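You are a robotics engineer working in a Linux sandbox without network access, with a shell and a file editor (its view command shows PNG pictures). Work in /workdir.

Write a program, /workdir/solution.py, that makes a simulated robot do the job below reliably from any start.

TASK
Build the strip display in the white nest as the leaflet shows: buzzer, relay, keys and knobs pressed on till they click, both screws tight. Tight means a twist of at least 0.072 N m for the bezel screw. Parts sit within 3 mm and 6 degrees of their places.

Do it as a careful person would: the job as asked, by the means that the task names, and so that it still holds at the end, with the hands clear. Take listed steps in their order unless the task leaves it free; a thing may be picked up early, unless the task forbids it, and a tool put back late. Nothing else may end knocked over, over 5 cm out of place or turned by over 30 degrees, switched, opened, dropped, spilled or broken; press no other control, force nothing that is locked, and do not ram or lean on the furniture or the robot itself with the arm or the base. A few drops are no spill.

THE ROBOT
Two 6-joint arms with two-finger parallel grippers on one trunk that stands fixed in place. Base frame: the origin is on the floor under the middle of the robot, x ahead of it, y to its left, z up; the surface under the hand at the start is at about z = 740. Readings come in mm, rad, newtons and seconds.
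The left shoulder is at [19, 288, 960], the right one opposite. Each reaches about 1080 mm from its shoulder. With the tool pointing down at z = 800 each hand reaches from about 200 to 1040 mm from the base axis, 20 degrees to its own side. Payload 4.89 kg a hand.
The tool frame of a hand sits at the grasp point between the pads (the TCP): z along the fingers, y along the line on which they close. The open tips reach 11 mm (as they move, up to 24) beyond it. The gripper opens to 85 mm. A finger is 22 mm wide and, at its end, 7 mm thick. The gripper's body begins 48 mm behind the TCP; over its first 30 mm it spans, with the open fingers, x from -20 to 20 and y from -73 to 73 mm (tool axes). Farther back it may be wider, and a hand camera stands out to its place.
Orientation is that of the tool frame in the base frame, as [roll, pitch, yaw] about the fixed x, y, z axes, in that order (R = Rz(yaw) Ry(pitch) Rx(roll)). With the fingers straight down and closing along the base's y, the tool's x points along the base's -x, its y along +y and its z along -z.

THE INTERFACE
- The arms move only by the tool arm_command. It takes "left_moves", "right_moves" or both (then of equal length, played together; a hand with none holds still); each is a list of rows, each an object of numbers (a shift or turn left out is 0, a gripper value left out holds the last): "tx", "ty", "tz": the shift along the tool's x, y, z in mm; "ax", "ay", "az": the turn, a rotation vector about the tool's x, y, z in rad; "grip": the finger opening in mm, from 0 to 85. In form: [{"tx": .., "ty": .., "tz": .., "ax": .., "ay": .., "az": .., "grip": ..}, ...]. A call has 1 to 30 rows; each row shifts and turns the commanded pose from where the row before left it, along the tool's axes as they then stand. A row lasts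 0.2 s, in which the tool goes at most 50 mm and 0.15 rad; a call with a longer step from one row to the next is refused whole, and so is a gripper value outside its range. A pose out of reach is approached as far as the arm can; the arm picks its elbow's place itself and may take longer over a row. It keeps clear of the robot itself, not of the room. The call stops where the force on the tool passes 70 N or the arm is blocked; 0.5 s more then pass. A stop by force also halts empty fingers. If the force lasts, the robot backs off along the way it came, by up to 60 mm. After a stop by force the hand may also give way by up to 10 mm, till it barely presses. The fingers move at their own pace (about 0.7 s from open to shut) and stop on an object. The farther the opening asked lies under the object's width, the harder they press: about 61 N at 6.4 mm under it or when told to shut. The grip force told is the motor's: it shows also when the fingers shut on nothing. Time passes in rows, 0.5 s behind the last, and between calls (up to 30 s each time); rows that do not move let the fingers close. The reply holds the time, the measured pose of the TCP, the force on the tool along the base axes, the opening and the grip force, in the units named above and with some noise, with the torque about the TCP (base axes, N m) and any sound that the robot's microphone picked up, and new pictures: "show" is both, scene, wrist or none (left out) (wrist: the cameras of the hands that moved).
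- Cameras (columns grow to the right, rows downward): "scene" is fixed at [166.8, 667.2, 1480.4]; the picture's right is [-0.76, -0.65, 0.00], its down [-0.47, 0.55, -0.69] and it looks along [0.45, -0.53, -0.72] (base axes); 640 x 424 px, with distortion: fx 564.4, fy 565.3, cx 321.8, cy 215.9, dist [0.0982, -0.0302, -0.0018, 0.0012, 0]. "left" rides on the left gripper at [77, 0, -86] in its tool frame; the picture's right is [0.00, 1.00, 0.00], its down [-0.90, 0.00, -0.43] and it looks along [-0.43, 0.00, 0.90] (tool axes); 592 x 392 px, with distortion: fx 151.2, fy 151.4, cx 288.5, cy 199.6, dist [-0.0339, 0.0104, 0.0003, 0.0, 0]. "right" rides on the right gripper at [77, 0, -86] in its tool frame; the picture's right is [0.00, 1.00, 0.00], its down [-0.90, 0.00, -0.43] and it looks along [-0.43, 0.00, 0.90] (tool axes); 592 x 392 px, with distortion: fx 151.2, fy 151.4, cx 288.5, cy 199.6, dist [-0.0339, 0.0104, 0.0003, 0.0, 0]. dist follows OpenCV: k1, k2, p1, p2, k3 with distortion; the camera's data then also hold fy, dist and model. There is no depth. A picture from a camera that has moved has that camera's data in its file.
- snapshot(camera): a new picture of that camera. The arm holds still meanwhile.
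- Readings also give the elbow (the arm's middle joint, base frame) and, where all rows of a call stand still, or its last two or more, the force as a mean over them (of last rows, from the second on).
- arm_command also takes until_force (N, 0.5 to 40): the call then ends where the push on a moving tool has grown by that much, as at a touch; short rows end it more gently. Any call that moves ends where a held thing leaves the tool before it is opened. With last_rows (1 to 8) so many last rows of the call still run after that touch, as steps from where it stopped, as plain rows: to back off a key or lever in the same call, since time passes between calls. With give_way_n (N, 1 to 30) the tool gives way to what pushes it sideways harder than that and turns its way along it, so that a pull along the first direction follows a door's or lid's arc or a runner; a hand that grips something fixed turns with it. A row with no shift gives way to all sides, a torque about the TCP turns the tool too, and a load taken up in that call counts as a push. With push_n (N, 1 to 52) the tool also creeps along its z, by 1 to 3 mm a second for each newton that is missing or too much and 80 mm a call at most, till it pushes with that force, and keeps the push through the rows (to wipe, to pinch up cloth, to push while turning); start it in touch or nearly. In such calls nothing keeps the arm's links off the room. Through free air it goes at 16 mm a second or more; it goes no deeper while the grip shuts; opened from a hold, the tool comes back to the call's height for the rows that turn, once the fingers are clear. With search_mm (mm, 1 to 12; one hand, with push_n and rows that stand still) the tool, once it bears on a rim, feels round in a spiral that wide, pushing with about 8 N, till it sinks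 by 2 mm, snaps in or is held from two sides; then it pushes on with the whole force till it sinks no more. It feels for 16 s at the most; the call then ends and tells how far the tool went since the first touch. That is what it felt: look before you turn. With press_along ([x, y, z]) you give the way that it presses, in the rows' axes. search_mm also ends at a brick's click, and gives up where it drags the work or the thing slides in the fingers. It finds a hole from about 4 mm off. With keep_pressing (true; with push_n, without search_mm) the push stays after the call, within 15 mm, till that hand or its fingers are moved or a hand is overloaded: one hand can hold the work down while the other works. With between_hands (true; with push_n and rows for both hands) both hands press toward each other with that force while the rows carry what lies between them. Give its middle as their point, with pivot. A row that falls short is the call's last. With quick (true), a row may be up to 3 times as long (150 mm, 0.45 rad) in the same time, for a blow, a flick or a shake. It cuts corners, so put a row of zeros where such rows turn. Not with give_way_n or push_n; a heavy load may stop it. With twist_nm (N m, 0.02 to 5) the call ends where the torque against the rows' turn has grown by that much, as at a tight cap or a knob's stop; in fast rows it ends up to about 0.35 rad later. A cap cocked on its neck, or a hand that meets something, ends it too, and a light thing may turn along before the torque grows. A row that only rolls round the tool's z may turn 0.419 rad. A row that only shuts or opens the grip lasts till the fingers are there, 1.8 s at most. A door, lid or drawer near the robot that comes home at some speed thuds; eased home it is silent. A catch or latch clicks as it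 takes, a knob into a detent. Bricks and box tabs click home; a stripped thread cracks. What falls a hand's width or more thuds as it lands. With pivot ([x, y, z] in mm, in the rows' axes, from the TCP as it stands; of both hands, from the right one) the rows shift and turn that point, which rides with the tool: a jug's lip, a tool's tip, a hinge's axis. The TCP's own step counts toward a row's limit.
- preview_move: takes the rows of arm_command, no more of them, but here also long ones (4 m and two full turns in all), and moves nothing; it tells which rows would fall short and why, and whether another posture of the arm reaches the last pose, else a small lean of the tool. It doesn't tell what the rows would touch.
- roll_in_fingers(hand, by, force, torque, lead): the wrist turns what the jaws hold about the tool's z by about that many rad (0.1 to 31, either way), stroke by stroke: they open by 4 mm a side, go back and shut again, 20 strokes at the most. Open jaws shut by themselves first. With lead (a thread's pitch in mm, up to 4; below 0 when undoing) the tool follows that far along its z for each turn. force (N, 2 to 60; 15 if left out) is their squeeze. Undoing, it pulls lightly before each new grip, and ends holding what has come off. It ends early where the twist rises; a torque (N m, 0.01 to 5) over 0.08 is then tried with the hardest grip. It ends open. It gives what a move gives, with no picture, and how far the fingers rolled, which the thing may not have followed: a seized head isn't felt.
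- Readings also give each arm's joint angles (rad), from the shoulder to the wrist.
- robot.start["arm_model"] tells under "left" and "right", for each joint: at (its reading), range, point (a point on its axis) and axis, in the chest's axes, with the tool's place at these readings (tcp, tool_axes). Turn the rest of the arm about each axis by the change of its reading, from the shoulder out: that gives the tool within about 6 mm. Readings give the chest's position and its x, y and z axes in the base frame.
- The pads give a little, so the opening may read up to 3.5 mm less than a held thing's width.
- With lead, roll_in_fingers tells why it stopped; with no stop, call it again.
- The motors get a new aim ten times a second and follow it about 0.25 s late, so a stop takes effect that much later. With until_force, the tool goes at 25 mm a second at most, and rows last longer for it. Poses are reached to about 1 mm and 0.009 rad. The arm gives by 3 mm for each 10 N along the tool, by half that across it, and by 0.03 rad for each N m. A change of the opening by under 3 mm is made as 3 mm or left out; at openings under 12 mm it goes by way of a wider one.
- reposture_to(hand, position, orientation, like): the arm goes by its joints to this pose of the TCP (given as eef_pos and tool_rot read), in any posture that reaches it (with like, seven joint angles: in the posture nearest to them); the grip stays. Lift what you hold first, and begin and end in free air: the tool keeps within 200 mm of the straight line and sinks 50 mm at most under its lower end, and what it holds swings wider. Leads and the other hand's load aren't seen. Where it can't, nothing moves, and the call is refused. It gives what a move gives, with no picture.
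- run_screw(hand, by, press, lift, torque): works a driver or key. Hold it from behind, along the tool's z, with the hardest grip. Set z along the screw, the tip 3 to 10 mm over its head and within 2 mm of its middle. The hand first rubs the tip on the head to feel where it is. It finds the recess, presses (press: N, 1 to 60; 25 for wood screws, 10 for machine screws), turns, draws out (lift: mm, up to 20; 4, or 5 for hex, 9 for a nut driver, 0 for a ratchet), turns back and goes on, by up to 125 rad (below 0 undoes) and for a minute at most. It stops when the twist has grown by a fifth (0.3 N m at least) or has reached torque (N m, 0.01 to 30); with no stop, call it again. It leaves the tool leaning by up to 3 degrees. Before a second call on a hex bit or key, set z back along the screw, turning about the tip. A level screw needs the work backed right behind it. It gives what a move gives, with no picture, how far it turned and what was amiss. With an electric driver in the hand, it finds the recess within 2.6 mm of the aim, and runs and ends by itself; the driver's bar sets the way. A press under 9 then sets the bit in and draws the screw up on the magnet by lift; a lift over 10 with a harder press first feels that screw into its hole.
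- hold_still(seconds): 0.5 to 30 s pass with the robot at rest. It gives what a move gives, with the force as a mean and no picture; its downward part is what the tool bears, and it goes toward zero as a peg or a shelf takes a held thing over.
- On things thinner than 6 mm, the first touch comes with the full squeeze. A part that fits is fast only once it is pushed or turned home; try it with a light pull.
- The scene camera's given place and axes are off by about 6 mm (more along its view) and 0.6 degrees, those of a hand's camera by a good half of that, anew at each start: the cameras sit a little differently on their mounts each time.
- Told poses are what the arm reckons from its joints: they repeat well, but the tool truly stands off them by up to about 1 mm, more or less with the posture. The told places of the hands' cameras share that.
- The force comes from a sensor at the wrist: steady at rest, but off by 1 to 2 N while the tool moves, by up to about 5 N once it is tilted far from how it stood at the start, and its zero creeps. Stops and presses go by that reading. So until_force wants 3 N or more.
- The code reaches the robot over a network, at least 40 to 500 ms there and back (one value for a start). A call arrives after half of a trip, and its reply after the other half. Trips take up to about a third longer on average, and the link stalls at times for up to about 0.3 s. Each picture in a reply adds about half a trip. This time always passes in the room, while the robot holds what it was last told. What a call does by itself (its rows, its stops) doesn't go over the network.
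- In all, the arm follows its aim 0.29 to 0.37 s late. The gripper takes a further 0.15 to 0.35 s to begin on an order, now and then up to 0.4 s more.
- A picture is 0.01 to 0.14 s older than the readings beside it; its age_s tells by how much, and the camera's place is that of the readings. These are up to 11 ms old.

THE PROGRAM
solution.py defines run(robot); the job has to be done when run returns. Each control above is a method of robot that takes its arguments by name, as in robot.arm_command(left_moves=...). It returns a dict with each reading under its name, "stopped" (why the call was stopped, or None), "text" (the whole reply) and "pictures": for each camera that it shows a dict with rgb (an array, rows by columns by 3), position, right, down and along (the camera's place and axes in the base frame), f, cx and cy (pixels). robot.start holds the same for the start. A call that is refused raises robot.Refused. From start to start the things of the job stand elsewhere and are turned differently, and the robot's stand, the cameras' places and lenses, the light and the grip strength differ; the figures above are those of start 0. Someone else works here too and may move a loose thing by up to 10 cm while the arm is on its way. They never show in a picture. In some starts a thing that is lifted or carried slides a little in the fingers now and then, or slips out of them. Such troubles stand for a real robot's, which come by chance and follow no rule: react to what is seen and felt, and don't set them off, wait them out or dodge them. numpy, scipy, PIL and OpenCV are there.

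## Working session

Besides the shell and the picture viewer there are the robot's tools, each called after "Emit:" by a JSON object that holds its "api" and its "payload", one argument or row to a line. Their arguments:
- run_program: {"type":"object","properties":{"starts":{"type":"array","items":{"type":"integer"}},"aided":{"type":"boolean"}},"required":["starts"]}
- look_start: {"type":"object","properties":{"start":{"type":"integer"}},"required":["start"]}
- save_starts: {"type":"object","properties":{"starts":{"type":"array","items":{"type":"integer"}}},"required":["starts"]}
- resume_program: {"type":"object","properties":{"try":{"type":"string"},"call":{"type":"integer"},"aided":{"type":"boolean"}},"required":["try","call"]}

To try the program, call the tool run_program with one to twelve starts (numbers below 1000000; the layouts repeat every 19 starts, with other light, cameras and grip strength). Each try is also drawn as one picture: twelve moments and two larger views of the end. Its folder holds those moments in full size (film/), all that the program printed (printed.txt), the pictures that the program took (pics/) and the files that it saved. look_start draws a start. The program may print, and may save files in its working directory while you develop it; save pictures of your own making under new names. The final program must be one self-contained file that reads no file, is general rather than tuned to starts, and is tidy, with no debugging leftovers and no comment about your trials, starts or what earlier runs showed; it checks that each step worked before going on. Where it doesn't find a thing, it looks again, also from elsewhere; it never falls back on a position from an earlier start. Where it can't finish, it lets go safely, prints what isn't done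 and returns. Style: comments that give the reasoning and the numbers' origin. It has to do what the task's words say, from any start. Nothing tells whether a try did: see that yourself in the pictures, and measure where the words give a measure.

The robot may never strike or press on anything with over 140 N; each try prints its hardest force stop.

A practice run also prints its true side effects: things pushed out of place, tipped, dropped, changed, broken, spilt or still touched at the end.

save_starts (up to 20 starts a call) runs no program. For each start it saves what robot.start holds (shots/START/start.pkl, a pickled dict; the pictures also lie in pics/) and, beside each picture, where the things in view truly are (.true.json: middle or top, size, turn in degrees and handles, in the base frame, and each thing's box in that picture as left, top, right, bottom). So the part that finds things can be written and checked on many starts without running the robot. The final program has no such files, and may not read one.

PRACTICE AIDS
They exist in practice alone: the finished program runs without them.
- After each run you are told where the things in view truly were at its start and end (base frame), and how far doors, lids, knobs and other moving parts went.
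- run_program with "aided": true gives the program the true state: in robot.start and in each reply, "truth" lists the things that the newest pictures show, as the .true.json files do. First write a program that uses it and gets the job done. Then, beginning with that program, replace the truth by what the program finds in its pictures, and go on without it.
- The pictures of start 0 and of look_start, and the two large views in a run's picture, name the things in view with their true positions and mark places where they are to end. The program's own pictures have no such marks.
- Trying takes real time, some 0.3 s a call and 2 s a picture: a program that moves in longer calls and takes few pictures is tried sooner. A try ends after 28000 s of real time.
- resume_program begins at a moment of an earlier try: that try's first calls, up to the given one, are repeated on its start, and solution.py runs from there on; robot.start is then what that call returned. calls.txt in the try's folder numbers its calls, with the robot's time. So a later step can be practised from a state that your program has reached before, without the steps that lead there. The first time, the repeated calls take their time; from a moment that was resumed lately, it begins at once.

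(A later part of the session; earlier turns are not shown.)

View /workdir/tmp/o.png

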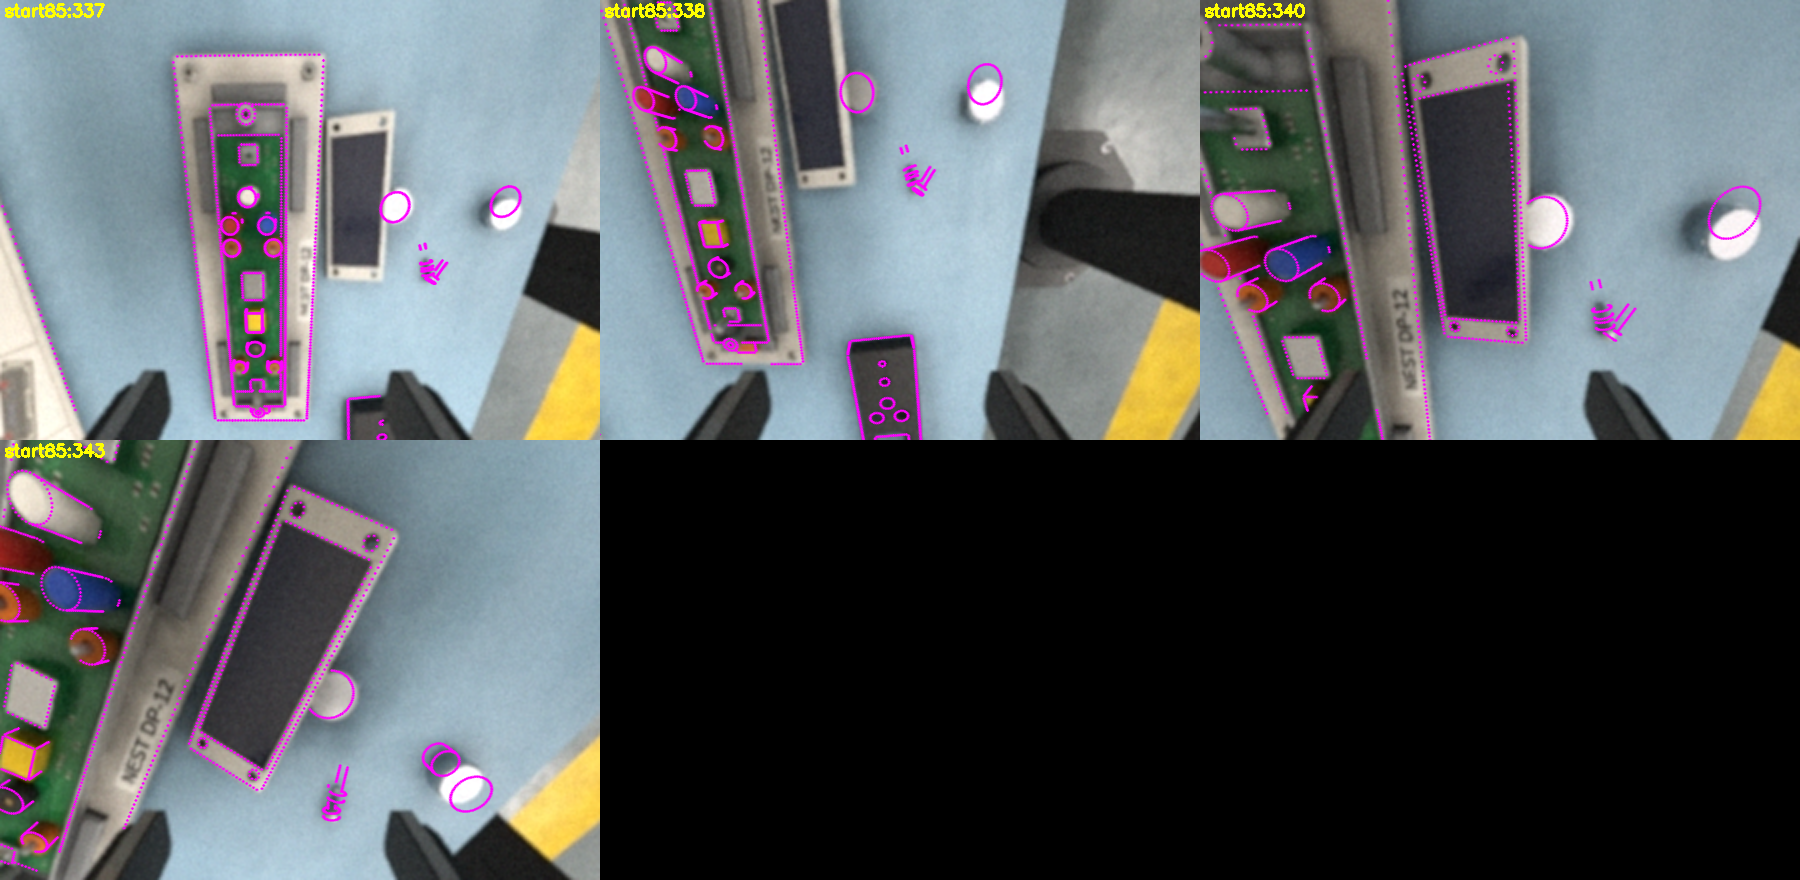

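```bash
cd /workdir && cat dev/s7_job.py; python3 tmp/slips.py 2>&1 | tail -40 | cut -c1-200
```

```text
# ----------------------------------------------------------------------------------------------
# The job
# ----------------------------------------------------------------------------------------------

@dataclass
class Seat:
    kind: str
    base: str               # what it is placed by
    pose: np.ndarray        # in the base's axes
    entry: float            # off its line, it first meets something this far above its seat
    snaps: bool = False
    part: Thing = None      # once it is put on
    clicked: bool = False   # for a screw: the driver's clutch has clicked on it

    @property
    def name(self):
        return f"the {self.kind} at {self.pose[0, 3]:.0f}, {self.pose[1, 3]:.0f} mm from the strip's middle"


TIGHT = 0.072


def leaflet_seats():
    """The parts' seats in the leaflet's order.

    The white key comes last of the keys, or the fingers would find no room for the others. A screw is let go with
    its tip 3 mm into its boss, and slides on down to the thread."""
    return [
        Seat("housing", "nest", at(z=NEST_TOP), 5), Seat("board", "housing", at(z=8.7), 19.5),
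        Seat("buzzer", "board", at(BUZZER_PEG, 0, 2), 5.5, True), Seat("relay", "board", at(RELAY_PEG, 0, 2), 5, True),
        *(Seat(key, "board", at(x, y, 4.3), 6.5, True) for key, (x, y) in SWITCHES.items()),
        *(Seat("spacer", "housing", at(x, y, 10.7), 17.5) for x, y in PINS),
        Seat("screen", "housing", at(SCREEN_X, 0, 22), 6), Seat("bezel", "housing", at(z=8.2), 35),
        *(Seat("screw", "bezel", at(x, 0, 18.8), 6) for x in (-SCREW_X, SCREW_X)),
        *(Seat("knob", "bezel", at(x, 0, 25.4), 9.6, True) for x in (-SHAFT_X, SHAFT_X)),
    ]


class Job(Hands):
    def __init__(self, robot):
        super().__init__(robot)
        self.work_views = []        # the last pictures of the work as it should be
        self.driver_rest = None     # how the driver stood in its block

    def survey(self):
        """Finds the table and the things on it, and calibrates both hands."""
        views = []
        for arm in self.arms:
            arm.aim, arm.offset = shifted(arm.aim, arm.offset), np.zeros(3)
        for arm in self.arms:       # the tallest thing, the leaflet, ends 265 mm above the table
            arm.move(at(*arm.aim[:2, 3], max(arm.aim[2, 3], 1045)) @ DOWN, grip=85)
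            arm.move(arm.home)
        for arm in self.arms:
            for x, y in ((700, 400), (700, 130), (430, 130), (430, 420)):
                arm.move(at(x, arm.sign * y, 1045) @ DOWN, look=True)
                views.append(arm.view)
            arm.move(arm.home)
        self.map_room(views)
        for arm in self.arms[::-1]:
            self.calibrate(arm, first=arm is self.arms[1])
        nest = self.room.built[0]
        self.map_room(views, nest)

    def map_room(self, views, nest=None):
        room = self.room
        room.outline, room.large, room.small, room.built = find_table(views), [], [], [nest] if nest else []
        for kind in LARGE:
            if not room.get(kind):
                room.find_large(kind, views)
        for kind in LARGE:
            if not room.get(kind) and not self.search(kind, np.array([560, 0, TABLE])) and kind in ("nest", "block"):
                raise Stuck(f"the {kind} isn't found")
        if not nest:
            room.built = [room.get("nest")]
            room.large.remove(room.built[0])
        for view in views:
            room.see(view)
        log("room", [(t.kind, *t.middle[:2].round().tolist()) for t in room.things])

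    def calibrate(self, arm, first):
        """Finds how the camera sits on the hand, from five pictures of the empty nest and a touch on it.

        The first arm places the nest; what the other sees differently becomes that arm's offset."""
        nest = self.room.built[0]
        yaw = heading(nest.pose[:3, 0])
        views = []
        for along, turn, height in ((-80, 1, 150), (80, 1, 150), (40, 0, 150), (0, 1, 215), (-40, 2, 150)):
            yaws = yaw + turn * PI / 2 + np.array([0, -0.3, 0.3])
            for share in (1, 0):
                with suppress(NoWay):
                    views.append(self.look_at(apply(nest.pose, (share * along, 0, 14)), height, [arm], yaws, leans=(0,)))
                    break
        self.go(arm, nest.pose @ at(z=NEST_TOP + 8 + tip_length(0), yaw=PI / 2) @ DOWN, gap=0)
        if not arm.feel_down(14, 5) or len(views) < 3:
            raise Trouble("the nest can't be felt and seen")
        low = arm.pose[2, 3] - tip_length(0) - NEST_TOP - TABLE

        def scene(values, guess):
            mount, pose = guess @ frame(values[:3], values[3:6]), shifted(nest.pose, (*values[6:8], low))
            return [(view, nest.shape, inv(view.tool @ mount) @ pose @ at(yaw=values[8]), [(view.hand, inv(mount))])
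                    for view in views]

        # A camera sits up to 10 mm off along its view: too far for one fit to be sure of the right edges.
        guesses = [TOLD_MOUNT @ at(z=z) for z in (0, -7, 7)]
        fits = [fit(partial(scene, guess=guess), [4, 4, 4, 0.01, 0.01, 0.01, 10, 10, 0.05], (12, 12, 8, 8, 5, 3, 2, 1.5))
                for guess in guesses]
        found, guess = max(zip(fits, guesses), key=lambda pair: pair[0].share)
        log("calibration", arm.side, found.values[:3], 1000 * found.values[3:6], found.values[6:], low, found.share, len(views))
        if found.share < 0.85:
            arm.rise(30)
            raise Trouble("the nest's edges don't fit its pictures")
        arm.mount = guess @ frame(found.values[:3], found.values[3:6])
        if first:
            nest.pose = shifted(nest.pose, (*found.values[6:8], 0)) @ at(yaw=found.values[8])
        arm.offset = np.r_[(0, 0) if first else found.values[6:8], low]
        arm.aim = shifted(arm.aim, -arm.offset)
        arm.rise(30)

    def sight_work(self, view):
        """Places the work anew by a picture. Gives whether enough of it shows.

        It has a millimetre of play in the nest. Each fit starts from the middle of that, so errors don't add up."""
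        nest, *work = self.room.built
        centring = nest.pose @ at(z=NEST_TOP) @ inv(work[0].pose) if work else np.eye(4)
        work = work or [nest]
        before = [thing.pose for thing in work]
        for thing in work:
            thing.pose = centring @ thing.pose
        motion, found = align([thing for thing in work if thing.kind in LARGE], [view], self.room.things,
                              on_plane(1, 0.008), (3, 2, 1.5, 1.5))
        motion[2, 3] = 0
        log("  work", found.values[:3], round(1000 * found.values[5], 1), round(found.share, 2), found.count)
        shows = found.share > 0.4 and found.count > 60 and size(found.values[:2]) < 3
        for thing, pose in zip(work, before):
            thing.pose = motion @ thing.pose if shows else pose
        return shows

    def sight_load(self, arm):
        """Places a large load anew in the fingers. The pads fix it sideways; it may slide down and swing."""
        best, best_score = None, 0.62
        pads = arm.pose @ at(z=tip_length(arm.gap) - 4)
        for swing, slide in product((0, -0.08, 0.08, -0.16, 0.16), (0, 4, 8, 12)):
            thing = Thing(arm.load.kind, raised(pads @ pitched(swing) @ inv(pads) @ arm.load.pose, -slide))
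            motion, found = align([thing], [arm.view], [], (1.5, 0.5, 2, 0.005, 0.03, 0.02), (3, 2.5, 1.5, 1.5), arm.pose)
            # Of two poses that fit about as well, the one that has moved less between the pads is the likelier.
            moved = inv(pads) @ motion @ thing.pose @ inv(arm.load.pose) @ pads
            score = found.share - 0.02 * abs(moved[0, 3]) - 0.003 * abs(moved[2, 3]) - 0.5 * abs(moved[0, 2])
            if score > best_score + 0.03:
                log("  load", thing.kind, swing, slide, moved[:3, 3], 1000 * rotvec(moved), round(found.share, 2), found.count)
                best, best_score = motion @ thing.pose, score
            if best_score > 0.88:
                break
        if best is None:
            raise Trouble(f"the {arm.load.kind} has slid in the fingers")
        arm.load.pose, arm.hold = best, inv(arm.pose) @ best

    def lower_into(self, arm, seat, local):
        """Brings the load down onto its seat, at that pose in the base's axes. Feels for it where it sticks."""
        base, large, screw = self.room.get(seat.base), arm.load.radius > 20, seat.kind == "screw"

        def over(height):
            return raised(base.pose @ local @ inv(arm.hold), seat.entry + height)

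        def stands_high():
            return arm.load.pose[2, 3] - (base.pose @ local)[2, 3] > (3 if seat.snaps else 1.2 if screw else 2)

        if large:
            # A large part hides the work, so that is looked at from beside it.
            side = base.pose[:3, 1] * np.sign((arm.load.middle - base.middle) @ base.pose[:3, 1])
            for shift in (80 * side, -80 * side):
                with suppress(NoWay):
                    self.go(arm, shifted(over(13), shift), look=True)
                    self.sight_work(arm.view)
                    self.sight_load(arm)
                    break
        for _ in range(2):
            self.go(arm, over(13), look=True)
            if large:
                self.sight_load(arm)
            if not self.sight_work(arm.view) and not large:
                raise Trouble("the work doesn't show as it should")
            if screw:
                # Held by its head, a screw swings over when its tip is dragged: it is lifted from spot to spot.
                # A millimetre below its seat, the pads would meet the bezel.
                for shift in sorted(grid((0, 0), 2, 1, 0).reshape(-1, 3), key=size)[:21]:
                    arm.move(shifted(over(4), shift), 4)
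                    arm.feel_down(seat.entry + 4, 5)
                    log("  at", (inv(base.pose @ local) @ arm.load.pose)[:3, 3], arm.force)
                    if not stands_high():
                        return
            else:
                arm.move(over(7), 4)
                arm.feel_down(seat.entry + 8.5, 8 if large else 6)
                log("  at", (inv(base.pose @ local) @ arm.load.pose)[:3, 3], arm.force)
                if stands_high() and large:
                    arm.push(10)
                    log("  at", (inv(base.pose @ local) @ arm.load.pose)[:3, 3], arm.force)
                if stands_high():
                    arm.push(10, search_mm=3)
                    log("  searched", (inv(base.pose @ local) @ arm.load.pose)[:3, 3])
                if seat.snaps and not arm.clicked and not stands_high():
                    arm.push(0.75 * arm.squeeze)        # pushed harder than it is gripped, a part slides in the fingers
                if (seat.snaps and arm.clicked) or not stands_high():
                    return
            arm.rise(over(13)[2, 3] - arm.aim[2, 3], 8)
        raise Trouble(f"the {seat.kind} doesn't go onto its seat")

    def press_home(self, arm, thing):
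        """Presses on a part's top with the shut finger tips, which can't slip as a grip does."""
        grip = Grip(pinch(0, thing.shape.bounds[1][2] + 1), 0, 0)
        poses = [thing.pose @ turn for turn in turns_of("knob")]
        cost, roll = self.costs(arm, grip, poses, thing)
        tool = poses[np.argmin(np.minimum(cost, 20) + 0.12 * abs(roll - arm.posture(arm.aim[None])[2]))] @ grip.hold
        self.go(arm, raised(tool, 8), gap=0)
        arm.feel_down(11)
        for force in (30, 50):      # push fits take 45 N at most
            if not arm.clicked:
                arm.push(force, 8)
        log("  pressed", arm.clicked, arm.pose[2, 3] - tool[2, 3] + 1, arm.force)
        arm.withdraw()

    def look_over_work(self):
        """Two pictures of the whole work, from above its two halves."""
        nest = self.room.built[0]
        yaws = heading(nest.pose[:3, 1]) + np.array([0, PI, -0.4, 0.4, PI - 0.4, PI + 0.4])
        ends = sorted((apply(nest.pose, (x, 0, 30)) for x in (-55, 55)), key=lambda end: size(end - self.arm.aim[:3, 3]))
        return [self.look_at(end, 175, yaws=yaws) for end in ends]

    def check_work(self, views):
        """No hand may come near work that has left its nest. In it, three quarters of its edges show, or more."""
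        work = [thing for thing in self.room.built[1:] if thing.kind in LARGE]
        found = align(work, views, self.room.things, on_plane(1, 0.008), (3, 2, 1.5, 1.5))[1]
        log("  check", round(found.share, 2))
        if found.share < 0.55:
            raise Trouble("the work doesn't lie in its nest as it should")

    def sits(self, thing, views):
        """Whether the pictures show a part where it was put."""
        if thing.radius < 20:
            self.sight_work(min(views, key=lambda view: size(view.eye - thing.middle)))
        motion, found = align([thing], views, self.room.things, (1.5, 1.5, 1.5, 0.03, 0.01, 0.02), axes=thing.pose)
        moved = apply(motion, thing.middle) - thing.middle
        log("  inspect", thing.kind, moved, 1000 * found.values[3:], round(found.share, 2), found.count)
        if thing.radius < 20:
            return found.share > 0.55 and size(moved) < 3
        if found.share < 0.7 or size(apply(motion, thing.corners) - thing.corners).max() > 3.5:
            return False
        thing.pose = shifted(thing.pose, (*moved[:2], 0)) @ at(yaw=found.values[5])
        return True

    def put_on(self, seat):
        base = self.room.get(seat.base)
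        plan = self.fetch(seat.kind, [base.pose @ seat.pose @ turn for turn in turns_of(seat.kind)])
        arm, local = plan.arm, inv(base.pose) @ plan.goal
        arm.sounds = ""
        self.lower_into(arm, seat, local)
        seat.part = self.release(arm, plan.grip.gap)
        seat.part.pose = base.pose @ local @ at(z=-5 * (seat.kind == "screw"))
        self.room.built.append(seat.part)
        arm.withdraw()

    def install(self, seat):
        """Puts a part on and checks it. Called again after a trouble, it goes on from where it was."""
        if seat.part is None:
            self.put_on(seat)
        if seat.snaps and not seat.clicked:
            if not self.arm.clicked:
                self.press_home(self.arm, seat.part)
            seat.clicked = self.arm.clicked
        views = self.look_over_work()
        if not (self.sits(seat.part, views) and not seat.snaps or seat.clicked):
            self.room.forget(seat.part)
            self.arm.lost, seat.part = seat.part, None
            raise Trouble(f"the {seat.kind} doesn't sit as it should")
        self.check_work(views)
        self.work_views = views
        for view in views:
            self.notice(view)

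    def take_driver(self, holes):
        """Picks up the electric driver with a hand that can take it to these holes."""
        block, driver = self.room.get("block"), self.room.get("driver")
        view = self.look_at(driver.middle + (0, 0, 110), 340, self.arms[::-1], back=(60,))
        block.pose, quality = place_again(block, view, self.room.things)
        log("  block", block.pose[:3, 3], quality)
        if quality < 0.6:
            self.search("block", block.middle)
            raise Trouble("the tool block isn't where it was")
        driver.pose = at(*apply(block.pose, (-DRIVER_X, 0, DRIVER_TIP)), heading(driver.pose[:3, 0]))
        driver.pose, quality = place_again(driver, view, self.room.things)
        log("  driver", driver.pose[:3, 3], quality)
        grips = [Grip(plain_grips(driver)[0].hold, 42, 62)]
        plans = [[self.choose(driver, grips, [hole @ turn for turn in turns_of("knob")], arms=[arm]) for hole in holes]
                 for arm in self.arms]
        if not any(map(all, plans)):
            raise Stuck("no hand can take the driver to the screws")
        self.take(driver, min(filter(all, plans), key=lambda both: sum(plan.cost for plan in both))[0])
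        self.driver_rest = at(-DRIVER_X, yaw=round(heading((inv(block.pose) @ driver.pose)[:3, 0]) / PI) * PI)

    def aim_driver(self, arm, place, height):
        """Takes the driver, upright, to that height over a place, and places it anew in the fingers."""
        grip, poses = Grip(inv(arm.hold), 42, 42), [at(*place) @ turn for turn in turns_of("knob")]
        cost, roll = self.costs(arm, grip, [raised(pose, height) for pose in poses], arm.load)
        pose = poses[np.argmin(np.minimum(cost, 20) + abs(roll - arm.posture(arm.aim[None])[2]) + abs(roll) / 2)]
        self.go(arm, raised(pose, height) @ inv(arm.hold), look=True)
        self.sight_load(arm)
        return pose

    def drive(self, arm, screw):
        """Drives a screw in till the driver's clutch clicks. Gives whether it is tight.

        The twist that stays on the bit is at most what the clutch let through, and it fades. Where it doesn't
        prove the screw tight, the clutch has to click a second time."""
        head, clicks = apply(screw.pose, (0, 0, 20)), 0
        for shift in (0, 0, 2, -2):        # the tip's place is least sure toward the camera
            pose = self.aim_driver(arm, head, 16)
            arm.move(raised(pose, 5 - 5 * clicks) @ inv(arm.hold) @ at(shift), 4)
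            slack, arm.sounds = arm.twist(), ""
            # The clutch lets go at about 0.09 N m; the limit given lies above that, and only guards the thread.
            arm.take(self.robot.run_screw(hand=arm.side, by=60, press=10, lift=4, torque=0.12))
            arm.resume()
            loaded = arm.moment[2]
            # The bit goes 3.5 mm into the head, and the screw 5 mm down.
            clicks += arm.clicked and arm.load.pose[2, 3] < head[2] - 6
            log("  screw", arm.reply["stopped"], arm.sounds, slack, loaded, arm.force, arm.load.pose[:3, 3] - head, arm.reply["clock"])
            # The twist jams the bit in the head, and it would lift the work: turn back first.
            for _ in range(3):
                if arm.moment[2] - slack > 0.03:
                    arm.move(arm.aim @ at(yaw=-0.009))
                    arm.rest(3)
            arm.rise(10, 1.5)
            twist = loaded - (slack + arm.twist()) / 2      # the sensor's zero creeps
            log("  twist", twist, arm.moment[2], arm.force)
            arm.rise(15, 5)
            if clicks >= (1 if twist >= TIGHT else 2):
                print(f"A screw is tight: the clutch has clicked, and {twist:.3f} N m stayed on the bit.")
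                return True
        return False

    def put_driver_back(self, arm):
        """Stands the driver in its hole in the block again, turned as it was."""
        block = self.room.get("block")

        def over(height):
            return raised(block.pose @ self.driver_rest, height) @ inv(arm.hold)

        self.go(arm, over(84), look=True)
        self.sight_load(arm)
        block.pose, quality = place_again(block, arm.view, self.room.things)
        log("  block", block.pose[:3, 3], quality)
        arm.move(over(76), 4)
        if arm.feel_down(12):
            log("  on block", (inv(block.pose) @ arm.load.pose)[:3, 3])
            arm.push(6, search_mm=4)
        for _ in range(3):      # the shaft rubs in its hole, and that may end a move early
            if not arm.move(over(DRIVER_TIP + 6), 4, until_force=8):
                break
        arm.feel_down(10)
        log("  driver back", (inv(block.pose) @ arm.load.pose)[:3, 3], arm.force)
        if arm.load.pose[2, 3] > TABLE + DRIVER_TIP + 12:
            arm.rise(over(84)[2, 3] - arm.aim[2, 3], 8)
            raise Trouble("the driver doesn't go into its hole")
        self.room.add(self.release(arm, 62))

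    def tighten(self, seats):
        loose = [seat for seat in seats if seat.kind == "screw" and not seat.clicked]
        if loose:
            self.take_driver([raised(seat.part.pose, 28) for seat in loose])
            for seat in loose:
                seat.clicked = self.drive(self.arm, seat.part)
                seat.part.pose = raised(seat.part.pose, -5 * seat.clicked)
            self.put_driver_back(self.arm)
        if not all(seat.clicked for seat in loose):
            raise Trouble("a screw isn't tight")

    def recover(self, lost):
        """Finds a part that has gone astray. A small one that lies on the work is taken off it."""
        def on_table():
            return sum(thing.kind == lost.kind and not thing.hemmed for thing in self.room.small)

        if lost.radius > 20:
            return self.find_again(lost.kind, lost.middle)
        nest = self.room.built[0]
        self.room.small = [thing for thing in self.room.small if not thing.on_work]
        before = on_table()
        self.notice(self.look_at(lost.middle, 220))
        if on_table() <= before and nest.distance(np.r_[lost.middle[:2], TABLE][None])[0] < 150:
            pairs = []
            for view in self.work_views:
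                self.go(view.arm, view.tool, 85, look=True)
                pairs.append((view, view.arm.view))
            stray = find_stray(lost.kind, pairs, nest)
            if stray and stray.on_work:
                log("  stray", stray.middle, stray.pose[:3, 2])
                self.room.add(stray)
                self.move_aside(stray)

    def let_go(self, arm):
        """Empties a hand: the driver goes back into its block, a part down on a free place."""
        arm.rise(20, 10)
        if arm.load.kind == "driver":
            return self.put_driver_back(arm)
        thing = arm.load
        grip = Grip(inv(arm.hold), arm.gap, arm.gap + 10)
        goals = self.table_goals(thing, thing.upright and thing.kind != "screw")
        order = np.argsort(self.costs(arm, grip, goals, thing)[0] + self.jitter(len(goals)))
        clear = (k for k in order[:12] if self.room.route(arm, raised(goals[k] @ inv(arm.hold), 14), arm.gap))
        self.set_down(arm, goals[next(clear, order[0])], grip.gap)

    def attempt(self, step, *arguments):
        """Does a step. After a trouble, it first sets things right and then tries again."""
        for arm in self.arms:
            arm.mishaps = 0
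        for self.troubles in range(10):
            try:
                for arm in self.arms:
                    if arm.load:
                        self.let_go(arm)
                    if arm.lost:
                        self.recover(arm.lost)
                        arm.lost = None
                return step(*arguments)
            except Trouble as trouble:
                print(f"Again, since {trouble}.")
        raise Stuck("it went wrong ten times")


def run(robot):
    job, seats = Job(robot), leaflet_seats()
    steps = [("the survey", job.survey)] + [(seat.name, job.install, seat) for seat in seats]
    steps.insert(-2, ("tightening the screws", job.tighten, seats))     # before the two knobs
    try:
        while steps:
            log("STEP", steps[0][0], job.arm.reply["clock"])
            job.attempt(*steps[0][1:])
            steps.pop(0)
        print("The strip display is built.")
    except (Stuck, robot.Refused) as why:
        print(f"Stopped, since {why}. Not done: {steps[0][0]}, and the {len(steps) - 1} steps after it.")
    try:
        job.attempt(lambda: job.go(job.arm, job.arm.home, gap=85))
    except (Stuck, robot.Refused) as why:
        print(f"The hand isn't clear, since {why}.")
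030_start6 grips 21 held s 251 []
031_start0 grips 1 held s 4 [(39, 1, 4, 130, None)]
032_start1 grips 25 held s 402 []
032_start13 grips 18 held s 211 []
032_start2 grips 11 held s 169 []
032_start6 grips 26 held s 446 []
033_start0 grips 25 held s 444 [(257, 18, 256, 745, None)]
034_start21 grips 25 held s 479 []
034_start22 grips 22 held s 271 []
034_start23 grips 17 held s 229 []
034_start24 grips 20 held s 296 []
034_start26 grips 23 held s 459 []
034_start28 grips 23 held s 653 []
034_start29 grips 6 held s 155 [(93, 5, 124, 307, None)]
034_start32 grips 12 held s 112 []
035_start30 grips 24 held s 400 []
035_start31 grips 6 held s 83 []
035_start33 grips 23 held s 438 []
035_start41 grips 17 held s 423 []
035_start42 grips 26 held s 444 [(281, 19, 251, 755, None)]
035_start43 grips 23 held s 493 []
035_start48 grips 7 held s 84 []
035_start51 grips 13 held s 146 [(97, 6, 70, 298, None), (182, 13, 146, 531, None)]
036_start34 grips 28 held s 464 []
036_start35 grips 25 held s 392 [(177, 12, 132, 442, None)]
036_start36 grips 27 held s 484 [(181, 11, 128, 494, None), (318, 22, 262, 852, None)]
036_start37 grips 27 held s 864 []
036_start38 grips 23 held s 447 []
036_start50 grips 2 held s 21 [(53, 2, 21, 175, None)]
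036_start60 grips 26 held s 414 []
036_start70 grips 31 held s 466 []
037_start50 grips 2 held s 30 [(0, 0, 0, 175, None)]
038_start77 grips 25 held s 416 []
038_start78 grips 28 held s 531 [(53, 2, 17, 160, None)]
038_start80 grips 23 held s 486 []
038_start81 grips 25 held s 555 [(196, 12, 156, 558, None)]
038_start82 grips 26 held s 447 []
038_start83 grips 23 held s 511 []
038_start85 grips 23 held s 259 [(56, 2, 23, 163, None), (196, 12, 138, 510, None), (336, 23, 259, 867, None)]
038_start86 grips 26 held s 427 []
```

```bash
cd /workdir && cat dev/s4_arm.py dev/xinj.py dev/xres.py dev/dbg.py; sed -n 76,185p dev/s3_find.py
```

```text
# ----------------------------------------------------------------------------------------------
# An arm: its joints, its moves, its camera
# ----------------------------------------------------------------------------------------------

# Fingers straight down, closing along y, the camera on the side of -x.
DOWN = pitched(PI)

# The hand camera in the tool's axes as the robot's description gives it; calibration refines it.
TOLD_MOUNT = np.array([[0, -0.9024, -0.431, 76.8], [1, 0, 0, 0], [0, -0.431, 0.9024, -86.3], [0, 0, 0, 1]])
LINK_RADIUS = 66.0      # the arm's links are 58 mm thick at most; the rest is margin


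@cache
def hand_balls(gap):
    """The hand as points and balls (x, y, z, radius) in the tool's axes: fingers, body, camera, flange."""
    points = np.vstack([box_points(box[:3], box[3:], 7 if box[5] > -20 else 14) for box in hand_shape(gap).boxes])
    balls = [(0, 0, -100, 60), (0, 0, -140, 60), (0, 0, -180, 60), (82, 0, -97, 32), (45, 0, -115, 25)]
    return np.vstack([np.c_[points, np.zeros(len(points))], balls])


def row_between(a, b):
    step = inv(a) @ b
    return dict(zip(("tx", "ty", "tz", "ax", "ay", "az"), map(float, np.r_[step[:3, 3], rotvec(step)])))


def poses_between(a, b, step=45.0, turn=0.14, extra_roll=0.0):
    """Poses on the straight way from a to b. The tool leans over by the shortest way and rolls about its
    own z; extra_roll (a full turn) sends the roll round the other way."""
    z = (inv(a) @ b)[:3, 2]
    lean = unit(np.cross((0, 0, 1), z)) * math.acos(np.clip(z[2], -1, 1))
    roll = rotvec(inv(a @ frame(turn=lean)) @ b)[2] + extra_roll
    shift = b[:3, 3] - a[:3, 3]
    n = max(1, math.ceil(max(size(shift) / step, math.hypot(size(lean), roll) / turn)))
    return [shifted(a @ frame(turn=lean * k / n) @ at(yaw=roll * k / n), shift * k / n) for k in range(1, n + 1)]


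class Arm:
    """All poses here are in a frame that both arms share: the told ones less this arm's offset."""

    def __init__(self, robot, side):
        self.robot, self.side = robot, side
        self.mount, self.offset = TOLD_MOUNT.copy(), np.zeros(3)
        self.load = self.hold = None        # the thing in the fingers, and its pose in the tool's axes
        self.lost = None                    # a part that has gone astray, about where it went
        self.sign = 1 if side == "left" else -1
        self.home = at(330, 700 * self.sign, 1100) @ DOWN       # well out of the other arm's way
        self.sounds = ""                    # all that was heard since this was last emptied
        self.mishaps = 0                    # moves that ended short, in the present step
        model = robot.start["arm_model"][side]
        points, pitch, along = np.array(model["point"]), unit(model["axis"][1]), unit(model["tool_axes"][2])
        self.shoulder = points[0] + robot.start["chest position"]
        self.upper, self.fore = size(np.cross(points[3] - points[1], pitch)), size(points[4] - points[3])
        self.wrist = (points[4] - points[5]) @ pitch, size(np.cross(points[5] - model["tcp"], along))
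        self.hand_length = (model["tcp"] - points[5]) @ along
        self.aside = (points[5] - points[0]) @ pitch
        self.take(robot.start)
        self.aim = self.pose        # the commanded pose, from which the next row starts

    def posture(self, poses):
        """For an array of tool poses, with the elbow up: by how many mm each is within easy reach, points along
        the links, and the last joint's angle."""
        along = poses[:, :3, 2]
        centre = poses[:, :3, 3] - self.hand_length * along
        x, y = (centre - self.shoulder)[:, :2].T
        swing = np.arctan2(y, x) - np.arcsin(np.clip(self.aside / np.hypot(x, y), -1, 1))
        out, pitch = np.c_[np.cos(swing), np.sin(swing), 0 * x], np.c_[-np.sin(swing), np.cos(swing), 0 * x]
        tilt = np.cross(along, pitch)
        second = centre - self.wrist[1] * unit(tilt)
        first = second + self.wrist[0] * pitch
        far, high = ((first - self.shoulder) * out).sum(1), first[:, 2] - self.shoulder[2]
        cosine = (far ** 2 + high ** 2 - self.upper ** 2 - self.fore ** 2) / (2 * self.upper * self.fore)
        bend = np.arccos(np.clip(cosine, -1, 1))
        rise = np.arctan2(high, far) - np.arctan2(self.upper * np.sin(bend), self.fore + self.upper * np.cos(bend))
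        fore = out * np.cos(rise)[:, None] + np.outer(np.sin(rise), (0, 0, 1))
        links = [centre, second, (first + second) / 2] + [first - k * self.fore * fore for k in np.linspace(0, 1, 8)]
        roll = np.arctan2((np.cross(tilt, poses[:, :3, 0]) * along).sum(1), -(tilt * poses[:, :3, 0]).sum(1))
        # Clear of the stretched and the folded elbow, the straight wrist and the last joint's stops (3.05), at
        # 200 mm to the rad. The other arm's shoulder and its home are in the way, too.
        spare = 200 * np.min([bend - 0.25, 2.7 - bend, size(tilt) - 0.35, 2.9 - abs(roll)], 0)
        spare = np.min([spare, far - 100, size((centre - self.shoulder * (1, -1, 1))[:, :2]) - 320,
                        self.sign * centre[:, 1] + 420], 0)
        return spare, np.stack(links, 1), roll

    @property
    def pose(self):
        return shifted(self.told, -self.offset)

    def take(self, reply):
        """Keeps what a reply reads for this arm."""
        self.reply, self.gap = reply, reply[self.side + "_finger_gap"]
        self.force, self.moment = (np.array(reply[self.side + name]) for name in ("_wrist_force", "_moment"))
        self.told = frame(reply[self.side + "_eef_pos"],
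                          Rotation.from_euler("xyz", reply[self.side + "_tool_rot"]).as_rotvec())
        self.squeeze = reply[self.side + "_gripper_force"]
        self.sounds += str(reply.get("heard") or "")
        picture = reply["pictures"].get(self.side)
        if picture is not None:
            # The picture tells its axes with a digit more than the tool's angles have.
            axes = np.array([picture["right"], picture["down"], picture["along"]], float).T
            self.told[:3, :3] = Rotation.from_matrix(axes @ TOLD_MOUNT[:3, :3].T).as_matrix()
            self.view = View(picture, self, self.told, self.gap)
        if self.load:
            self.load.pose = self.pose @ self.hold

    @property
    def clicked(self):
        return "snap" in self.sounds or "click" in self.sounds

    def follow(self, poses, grip=None, grip_row=0, look=False, **options):
        """Sends the tool through these poses, a row each. Gives whether a touch ended that early."""
        poses = list(poses) + ([poses[-1]] if look else [])     # a picture is up to 0.14 s old: rest a row
        while poses:
            now, poses = poses[:30], poses[30:]
            rows = [row_between(a, b) for a, b in zip([self.aim] + now, now)]
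            if grip is not None and 0 <= grip_row < len(rows):
                rows[grip_row]["grip"] = float(np.clip(grip, 0, 85))
            grip_row -= len(rows)
            show = {"show": "wrist"} if look and not poses else {}
            start = self.pose[:3, 3]
            far = size(now[-1][:3, 3] - start) > 15
            self.take(self.robot.arm_command(**{self.side + "_moves": rows}, **options, **show))
            self.aim, stop = now[-1].copy(), self.reply["stopped"]
            miss, turn = self.pose[:3, 3] - self.aim[:3, 3], rotvec(self.pose @ inv(self.aim))
            if stop or "push_n" in options or (not options and (size(miss) > 12 or size(turn) > 0.05)):
                self.resume()
                if stop and "left the tool" in stop and self.load:
                    # The arm goes on for some 80 mm before it stops.
                    self.lost, self.load, back = self.load, None, start - self.pose[:3, 3]
                    self.lost.pose = shifted(self.lost.pose, unit(back) * min(size(back), 80))
                    raise Trouble(f"the {self.lost.kind} has left the fingers")
                if not options:
                    self.mishaps += 1
                    raise Trouble(stop or "the arm fell short of its aim")
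                return bool(stop)
            if far and not options:
                # The arm stands within a step of its aim, on either side: lean the book-keeping toward it.
                self.aim[:3, 3] += (0.25 if size(miss) < 2 else 1) * miss
                self.aim[:3, :3] = (frame(turn=0.25 * turn) @ self.aim)[:3, :3]
        return False

    def resume(self):
        """After the robot has chosen its own end pose, the next row starts from there."""
        if size(rotvec(self.pose @ inv(self.aim))) > 0.012:
            self.aim = self.pose
        self.aim[:3, 3] = self.pose[:3, 3]

    def move(self, goal, step=45.0, **options):
        return self.follow(poses_between(self.aim, goal, step), **options)

    def rise(self, height, step=45.0, **options):
        return self.move(raised(self.aim, height), step, **options)

    def feel_down(self, depth, force=6.0):
        """Goes down at 6 mm a second, by that much or till it touches. Gives whether it did."""
        before = self.force[2]
        # The sensor's noise sets a stop off below 5 N. A touch in the last rows comes too late to stop them.
        return self.rise(-depth, 1.2, until_force=force) or self.force[2] - before > 3

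    def rest(self, rows=1, **options):
        return self.follow([self.aim] * rows, **options)

    def twist(self):
        """The torque about the plumb line, as a mean: a single reading scatters by 0.01 N m."""
        readings = []
        for _ in range(4):
            self.rest()
            readings.append(self.moment[2])
        return np.mean(readings)

    def push(self, force, rows=5, **options):
        """Pushes down with that force, and lets up again.

        Under a load the arm gives outward, by a fifth of what it gives upward; a push that leans toward the
        shoulder by as much comes out straight."""
        way = unit((self.shoulder - self.aim[:3, 3]) * (1, 1, 0)) * (0 if options else 0.18) - (0, 0, 1)
        self.rest(rows, push_n=force, press_along=[float(v) for v in way @ self.aim[:3, :3]], **options)
        log("   push", round(force), self.clicked, self.force, round(self.pose[2, 3], 1), (self.reply["stopped"] or "")[30:90])
        if not self.reply["stopped"]:
            # A stop by force sets the aim on this line, level with the tool. Any other line would drag the work.
            self.move(shifted(self.aim, -6 * way), 1.5, until_force=5)

    def withdraw(self):
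        """Rises from what it has pushed. The push may have left the aim up to 25 mm below the tool."""
        self.rise(30, 5, until_force=30)
        self.resume()


# dev only: opens the fingers at a random moment of some carries, and logs where the part truly is
import random
INJ=dict(p=float(open('/workdir/tmp/inj.txt').read().split()[0]),kinds=open('/workdir/tmp/inj.txt').read().split()[1:],count={})
_follow=Arm.follow
def _inj(self,poses,grip=None,grip_row=0,look=False,**o):
    poses=list(poses)
    if self.load and not o and grip is None and size((poses[-1]-self.aim)[:2,3])>70 and self.load.kind.split()[-1] in INJ['kinds'] and INJ['count'].get(self.load.kind,0)<2 and random.random()<INJ['p']:
        moving=[i for i in range(1,len(poses)) if size((poses[i]-poses[i-1])[:2,3])>1]
        k=random.choice(moving[len(moving)//2:]+moving[-2:])-1; k=max(k,0)
        INJ['count'][self.load.kind]=INJ['count'].get(self.load.kind,0)+1
        start=self.pose[:3,3]; lost=self.load; hold=self.hold; self.load=None
        _follow(self,(poses+poses[-1:]*4)[:k+5],self.gap+8,k)
        lost.pose=self.pose@hold; back=start-self.pose[:3,3]; lost.pose=shifted(lost.pose,unit(back)*min(size(back),80)); self.lost=lost
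        log('INJECT',lost.kind,lost.middle)
        raise Trouble('the %s was dropped on purpose'%lost.kind)
    return _follow(self,poses,grip,grip_row,look,**o)
Arm.follow=_inj
_attempt=Job.attempt
def _att(self,step,*a):
    try: return _attempt(self,step,*a)
    except Stuck as e:
        if a and isinstance(a[0],Seat) and SHAPES[a[0].kind].bounds[1][0]<20:
            print('SKIP',a[0].kind,e)
            for arm in self.arms: arm.lost=None
            self.work_views=self.look_over_work()
        else: raise
Job.attempt=_att
"resume without a tape: load the room from a recorded state"
def load_state(J,run,n):
    S={}
    with open('/workdir/runs/%s/state.pkl'%run,'rb') as f:
        try:
            while True: k,v=pickle.load(f); S[k]=v
        except EOFError: pass
    d=S[max(k for k in S if k<=n)]; R=J.room; R.outline=d['outline']
    R.large,R.small,R.built=([Thing(*t) for t in d[g]] for g in ('large','small','built'))
    for t in R.small: t.seen_from=300
    for a in J.arms:
        a.mount,a.offset,kind,hold=d['arms'][a.side]; a.aim=a.pose
        if kind: a.load,a.hold=Thing(kind,a.pose@hold),hold
    J.arm=max(J.arms,key=lambda a:size((a.pose-a.home)[:3,3]))
def resume(robot,src,n,lost=False,only=None):
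    job,seats=Job(robot),leaflet_seats(); load_state(job,src,n)
    for seat,part in zip(seats,job.room.built[1:]): seat.part=part; seat.clicked=seat.snaps
    todo=[s for s in seats if s.part is None]
    if lost: job.arm.lost,job.arm.load=job.arm.load,None
    steps=[(s.name,job.install,s) for s in todo]; steps.insert(max(len(steps)-2,0),("tightening",job.tighten,seats))
    for st in steps[:only]:
        log("STEP",st[0],job.arm.reply["clock"]); job.attempt(*st[1:])
    job.attempt(lambda: job.go(job.arm, job.arm.home, gap=85))
import pickle
def keep(view,name):
    pickle.dump(dict(rgb=view.rgb.astype(np.uint8),focal=view.focal,centre=view.centre,dist=view.dist,pose=view.pose,tool=view.tool,gap=view.gap),open(name+'.view','wb'))
np.set_printoptions(precision=2,suppress=True,linewidth=170)
def down(x,y,z,yaw=0): return at(x,y,z,yaw)@DOWN
def extra(r):
    L=r['text'].split('\n'); return ' | '.join(l for l in L if not l.startswith(('clock','left_','right_','chest','left joints','right joints','hardest','stops so')))[:260]
def pack(r):
    r=dict(r); r['pictures']={k:{**p,'rgb':cv2.imencode('.png',np.ascontiguousarray(p['rgb']),[cv2.IMWRITE_PNG_COMPRESSION,1])[1]} for k,p in (r.get('pictures') or {}).items()}; return r
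def unpack(r):
    r=dict(r); r['pictures']={k:{**p,'rgb':cv2.imdecode(p['rgb'],-1)} for k,p in r['pictures'].items()}; return r
def read_tape(d):
    out=[]
    with open('/workdir/runs/%s/tape.pkl'%d,'rb') as f:
        while True:
            try: out.append(pickle.load(f))
            except (EOFError,pickle.UnpicklingError): return out
class TapeEnd(BaseException): pass
class Tape:
    def __init__(s,robot,src=None,upto=0,write=True):
        s.robot,s.n,s.upto=robot,0,upto; s.Refused=robot.Refused if robot else type('Refused',(Exception,),{})
        s.old=read_tape(src) if src else None
        s.file=open('tape.pkl','wb') if write else None
        s.start=unpack(s.old[0][2]) if src else robot.start; s.put(('start',{},pack(s.start)))
        global TAPE; TAPE=s
    def put(s,x):
        if s.file: pickle.dump(x,s.file); s.file.flush()
    def state(s):
        J=globals().get('JOB')
        if J and s.file:
            g=lambda L:[(t.kind,t.pose) for t in L]; R=J.room
            with open('state.pkl','ab') as f: pickle.dump((s.n,dict(arms={a.side:(a.mount,a.offset,a.load and a.load.kind,a.hold) for a in J.arms},outline=R.outline,large=g(R.large),small=g(R.small),built=g(R.built))),f)
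    def __getattr__(s,name):
        def call(**k):
            s.n+=1
            if s.old and s.n<=s.upto:
                if s.n>=len(s.old): raise TapeEnd()
                e=s.old[s.n]; s.put(e)
                if e[0]!=name or set(e[1])!=set(k): print('TAPE MISMATCH',s.n,name,list(k),e[0],list(e[1]))
                if isinstance(e[2],str): raise s.Refused(e[2])
                return unpack(e[2])
            if s.robot is None: raise TapeEnd()
            try: r=getattr(s.robot,name)(**k)
            except s.Refused as e: s.put((name,k,str(e))); raise
            s.put((name,k,pack(r))); s.state(); return r
        return call
import builtins
def say(*a):
    line='#%d '%TAPE.n+' '.join(str(x) for x in a).replace('np.float64','').replace('np.float32','').replace('array','')
    if TAPE.robot is None: builtins.print(line)
    else:
        with open('log.txt','a') as f: f.write(line+'\n')
def print(*a):
    if 'TAPE' not in globals(): return builtins.print(*a)
    say(*a)
    if TAPE.robot is not None: builtins.print('#%d'%TAPE.n,' '.join(map(str,a))[:130])
if 'Job' in globals():
    _init=Job.__init__
    def _hook(s,robot):
        global JOB; _init(s,robot); JOB=s
    Job.__init__=_hook
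def find_large(kind, views, known, outline, middle=(620, 0), half=(420, 680)):
    """The large thing of that kind, standing on the table in that area; None if it isn't there."""
    height, length, width, colour = LARGE[kind]
    points = grid(middle, half, 4, TABLE + height)
    tint, seen = plan_view(views, points, known)
    bare, depth = bareness(tint), inward(outline, points)
    filled = (1 - bare) * (1 if colour is None else 0.3 + 0.7 * likeness(tint, colour))

    def outside(p):     # of the leaflet, only the foot of the face counts
        return (np.abs(p - (length / 2 if kind == "leaflet" else 0, 0)) - (length / 2, width / 2)).max(-1)

    def ring(p):
        return (np.abs(outside(p) - 9) < 5) & (p[..., 0] < (length if kind == "leaflet" else np.inf))

    layers = [(np.where(depth < -10, 0, np.where(seen, filled, 0.2)), lambda p: outside(p) < -1),
              (np.where(seen & (depth > 0), bare, 0.7), ring)]
    if kind == "block":
        # Only where a driver stands does its colour show at every height.
        levels = [plan_view(views, grid(middle, half, 4, TABLE + z))[0] for z in (125, 155, 185)]
        red, yellow = (np.mean([shows_colour(level, c) for level in levels], 0) for c in (RED, YELLOW))
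        layers[1:] = [(red, lambda p: size(p + (DRIVER_X, 0)) < 20), (yellow, lambda p: size(p - (DRIVER_X, 0)) < 15)]
    cells = grid((0, 0), 4 * (math.hypot(length, width) // 8 + 6), 4, 0)
    best, best_score = None, 0.9
    for match, i, j, yaw in best_places(layers, cells, 2 * PI if kind in ("leaflet", "block") else PI):
        near = sorted(views, key=lambda view: size(view.eye[:2] - points[i, j, :2]))[:3]
        for turn in (0, PI) if kind in ("nest", "bezel", "board", "housing") else (0,):
            thing = Thing(kind, at(*points[i, j, :2], TABLE, yaw + turn))
            motion, found = align([thing], near, known, on_plane(6, 0.06), (5, 3, 2, 1.5))
            thing.pose = motion @ thing.pose
            thing.pose[2, 3] = TABLE
            score = match + found.share + 0.5 * marks_match(thing, near)
            taken = any(other.radius > 20 and other.distance(thing.middle[None])[0] < 3 for other in known)
            if score > best_score and found.count > 30 and not taken:
                best, best_score = thing, score
    return best


def find_fallen(kind, views, known, middle):
    """A large part near that place, also where it rests askew on other things; None if it isn't there."""
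    height, length, width, colour = (8, 92, 38, GLASS) if kind == "screen" else LARGE[kind]
    tall = [thing for thing in known if thing.kind in ("block", "driver", "leaflet")]
    cells = grid((0, 0), 4 * (math.hypot(length, width) // 8 + 6), 4, 0)

    def outside(p):
        return (np.abs(p) - (length / 2, width / 2)).max(-1)

    best, best_score = None, 0.0
    for lift in range(5, 60, 10):       # the work is 55 mm high
        points = grid(middle, 280, 4, TABLE + height + lift)
        tint, seen = plan_view(views, points, tall)
        like = np.where(seen, likeness(tint, colour) * (1 - bareness(tint)), 0.2)
        layers = [(like, lambda p: outside(p) < -1), (1 - like, lambda p: np.abs(outside(p) - 9) < 5)]
        for _, i, j, yaw in best_places(layers, cells, PI):
            for turn in (0,) if kind == "screen" else (0, PI):
                thing = Thing(kind, at(*points[i, j, :2], TABLE + lift, yaw + turn))
                for reaches in ((8, 6, 4, 3), (4, 2.5, 1.5, 1.5)):
                    motion, found = align([thing], views, tall, (6, 6, 8, 0.15, 0.08, 0.06), reaches, thing.pose)
                    thing.pose = motion @ thing.pose
                score = found.share + 0.3 * marks_match(thing, views)
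                log("   fallen", lift, thing.middle, thing.pose[2, :2], round(found.share, 2), round(score, 2), found.count) if found.share > 0.6 else 0
                if score > best_score and found.share > 0.7 and found.count > 150:
                    best, best_score = thing, score
    if best and best.corners[:, 2].max() < TABLE + best.shape.bounds[1][2] + 3.5:
        best.pose = at(*best.pose[:2, 3], TABLE, heading(best.pose[:3, 0]))       # it lies flat on the table
    return best


def find_stray(kind, pairs, nest):
    """A small part that has fallen on the nest or the work, or None. pairs: two pairs of pictures, each from one
    place, from before and after the fall. What has changed in both is the part's outline from two sides."""
    def changed(pair, points):
        before, after = pair
        return size((after.tint_at(points) - before.tint_at(points)) * (1, 1.5, 1.5))

    # Thin lines are left out: they show where the work has shifted a little.
    points = np.array([apply(nest.pose, grid((0, 0), (160, 56), 1, z)) for z in range(15, 60, 3)])
    both = ndimage.grey_opening(np.min([changed(pair, points) for pair in pairs], 0), (1, 3, 3))
    both = ndimage.gaussian_filter(np.minimum(both, 0.5), (1, 3, 3))
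    seed = points[np.unravel_index(both.argmax(), both.shape)]
    log("   stray", seed, both.max())
    if both.max() < 0.1:
        return None
    around, shape = grid(seed, 24, 1, seed[2]).reshape(-1, 3), SHAPES[kind]
    outlines = [(after.on_level(around, TABLE), after.eye, np.clip(changed((before, after), around) / 0.15 - 1, 0, 1))
                for before, after in pairs]

    def misfit(pose):
        back = inv(pose)
        return sum(((shape.hides(apply(back, ends), apply(back, eye), 0.4) - mask) ** 2).sum() for ends, eye, mask in outlines)

    def refined(pose):
        pose = shifted(pose, seed - Thing(kind, pose).middle)
        shift = optimize.minimize(lambda shift: misfit(shifted(pose, shift)), np.zeros(3), method="Nelder-Mead", options={
            "initial_simplex": np.vstack([np.zeros(3), 3 * np.eye(3)]), "xatol": 0.3, "fatol": 2}).x
        return shifted(pose, shift)

    yaws = np.arange(0, 2 * PI if kind == "screw" else PI, PI / 12)
    poses = [at(yaw=yaw) for yaw in (yaws if kind == "relay" else [0])] + [at(yaw=yaw) @ LYING[kind] for yaw in yaws]
    return Thing(kind, min(map(refined, poses), key=misfit))


@dataclass
class Spot:
    """A patch on the table that isn't the table's colour."""
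    place: np.ndarray
    yaw: float
    length: float
    width: float
    tint: np.ndarray
    cut: float          # the share of its rim that borders on something hidden
```

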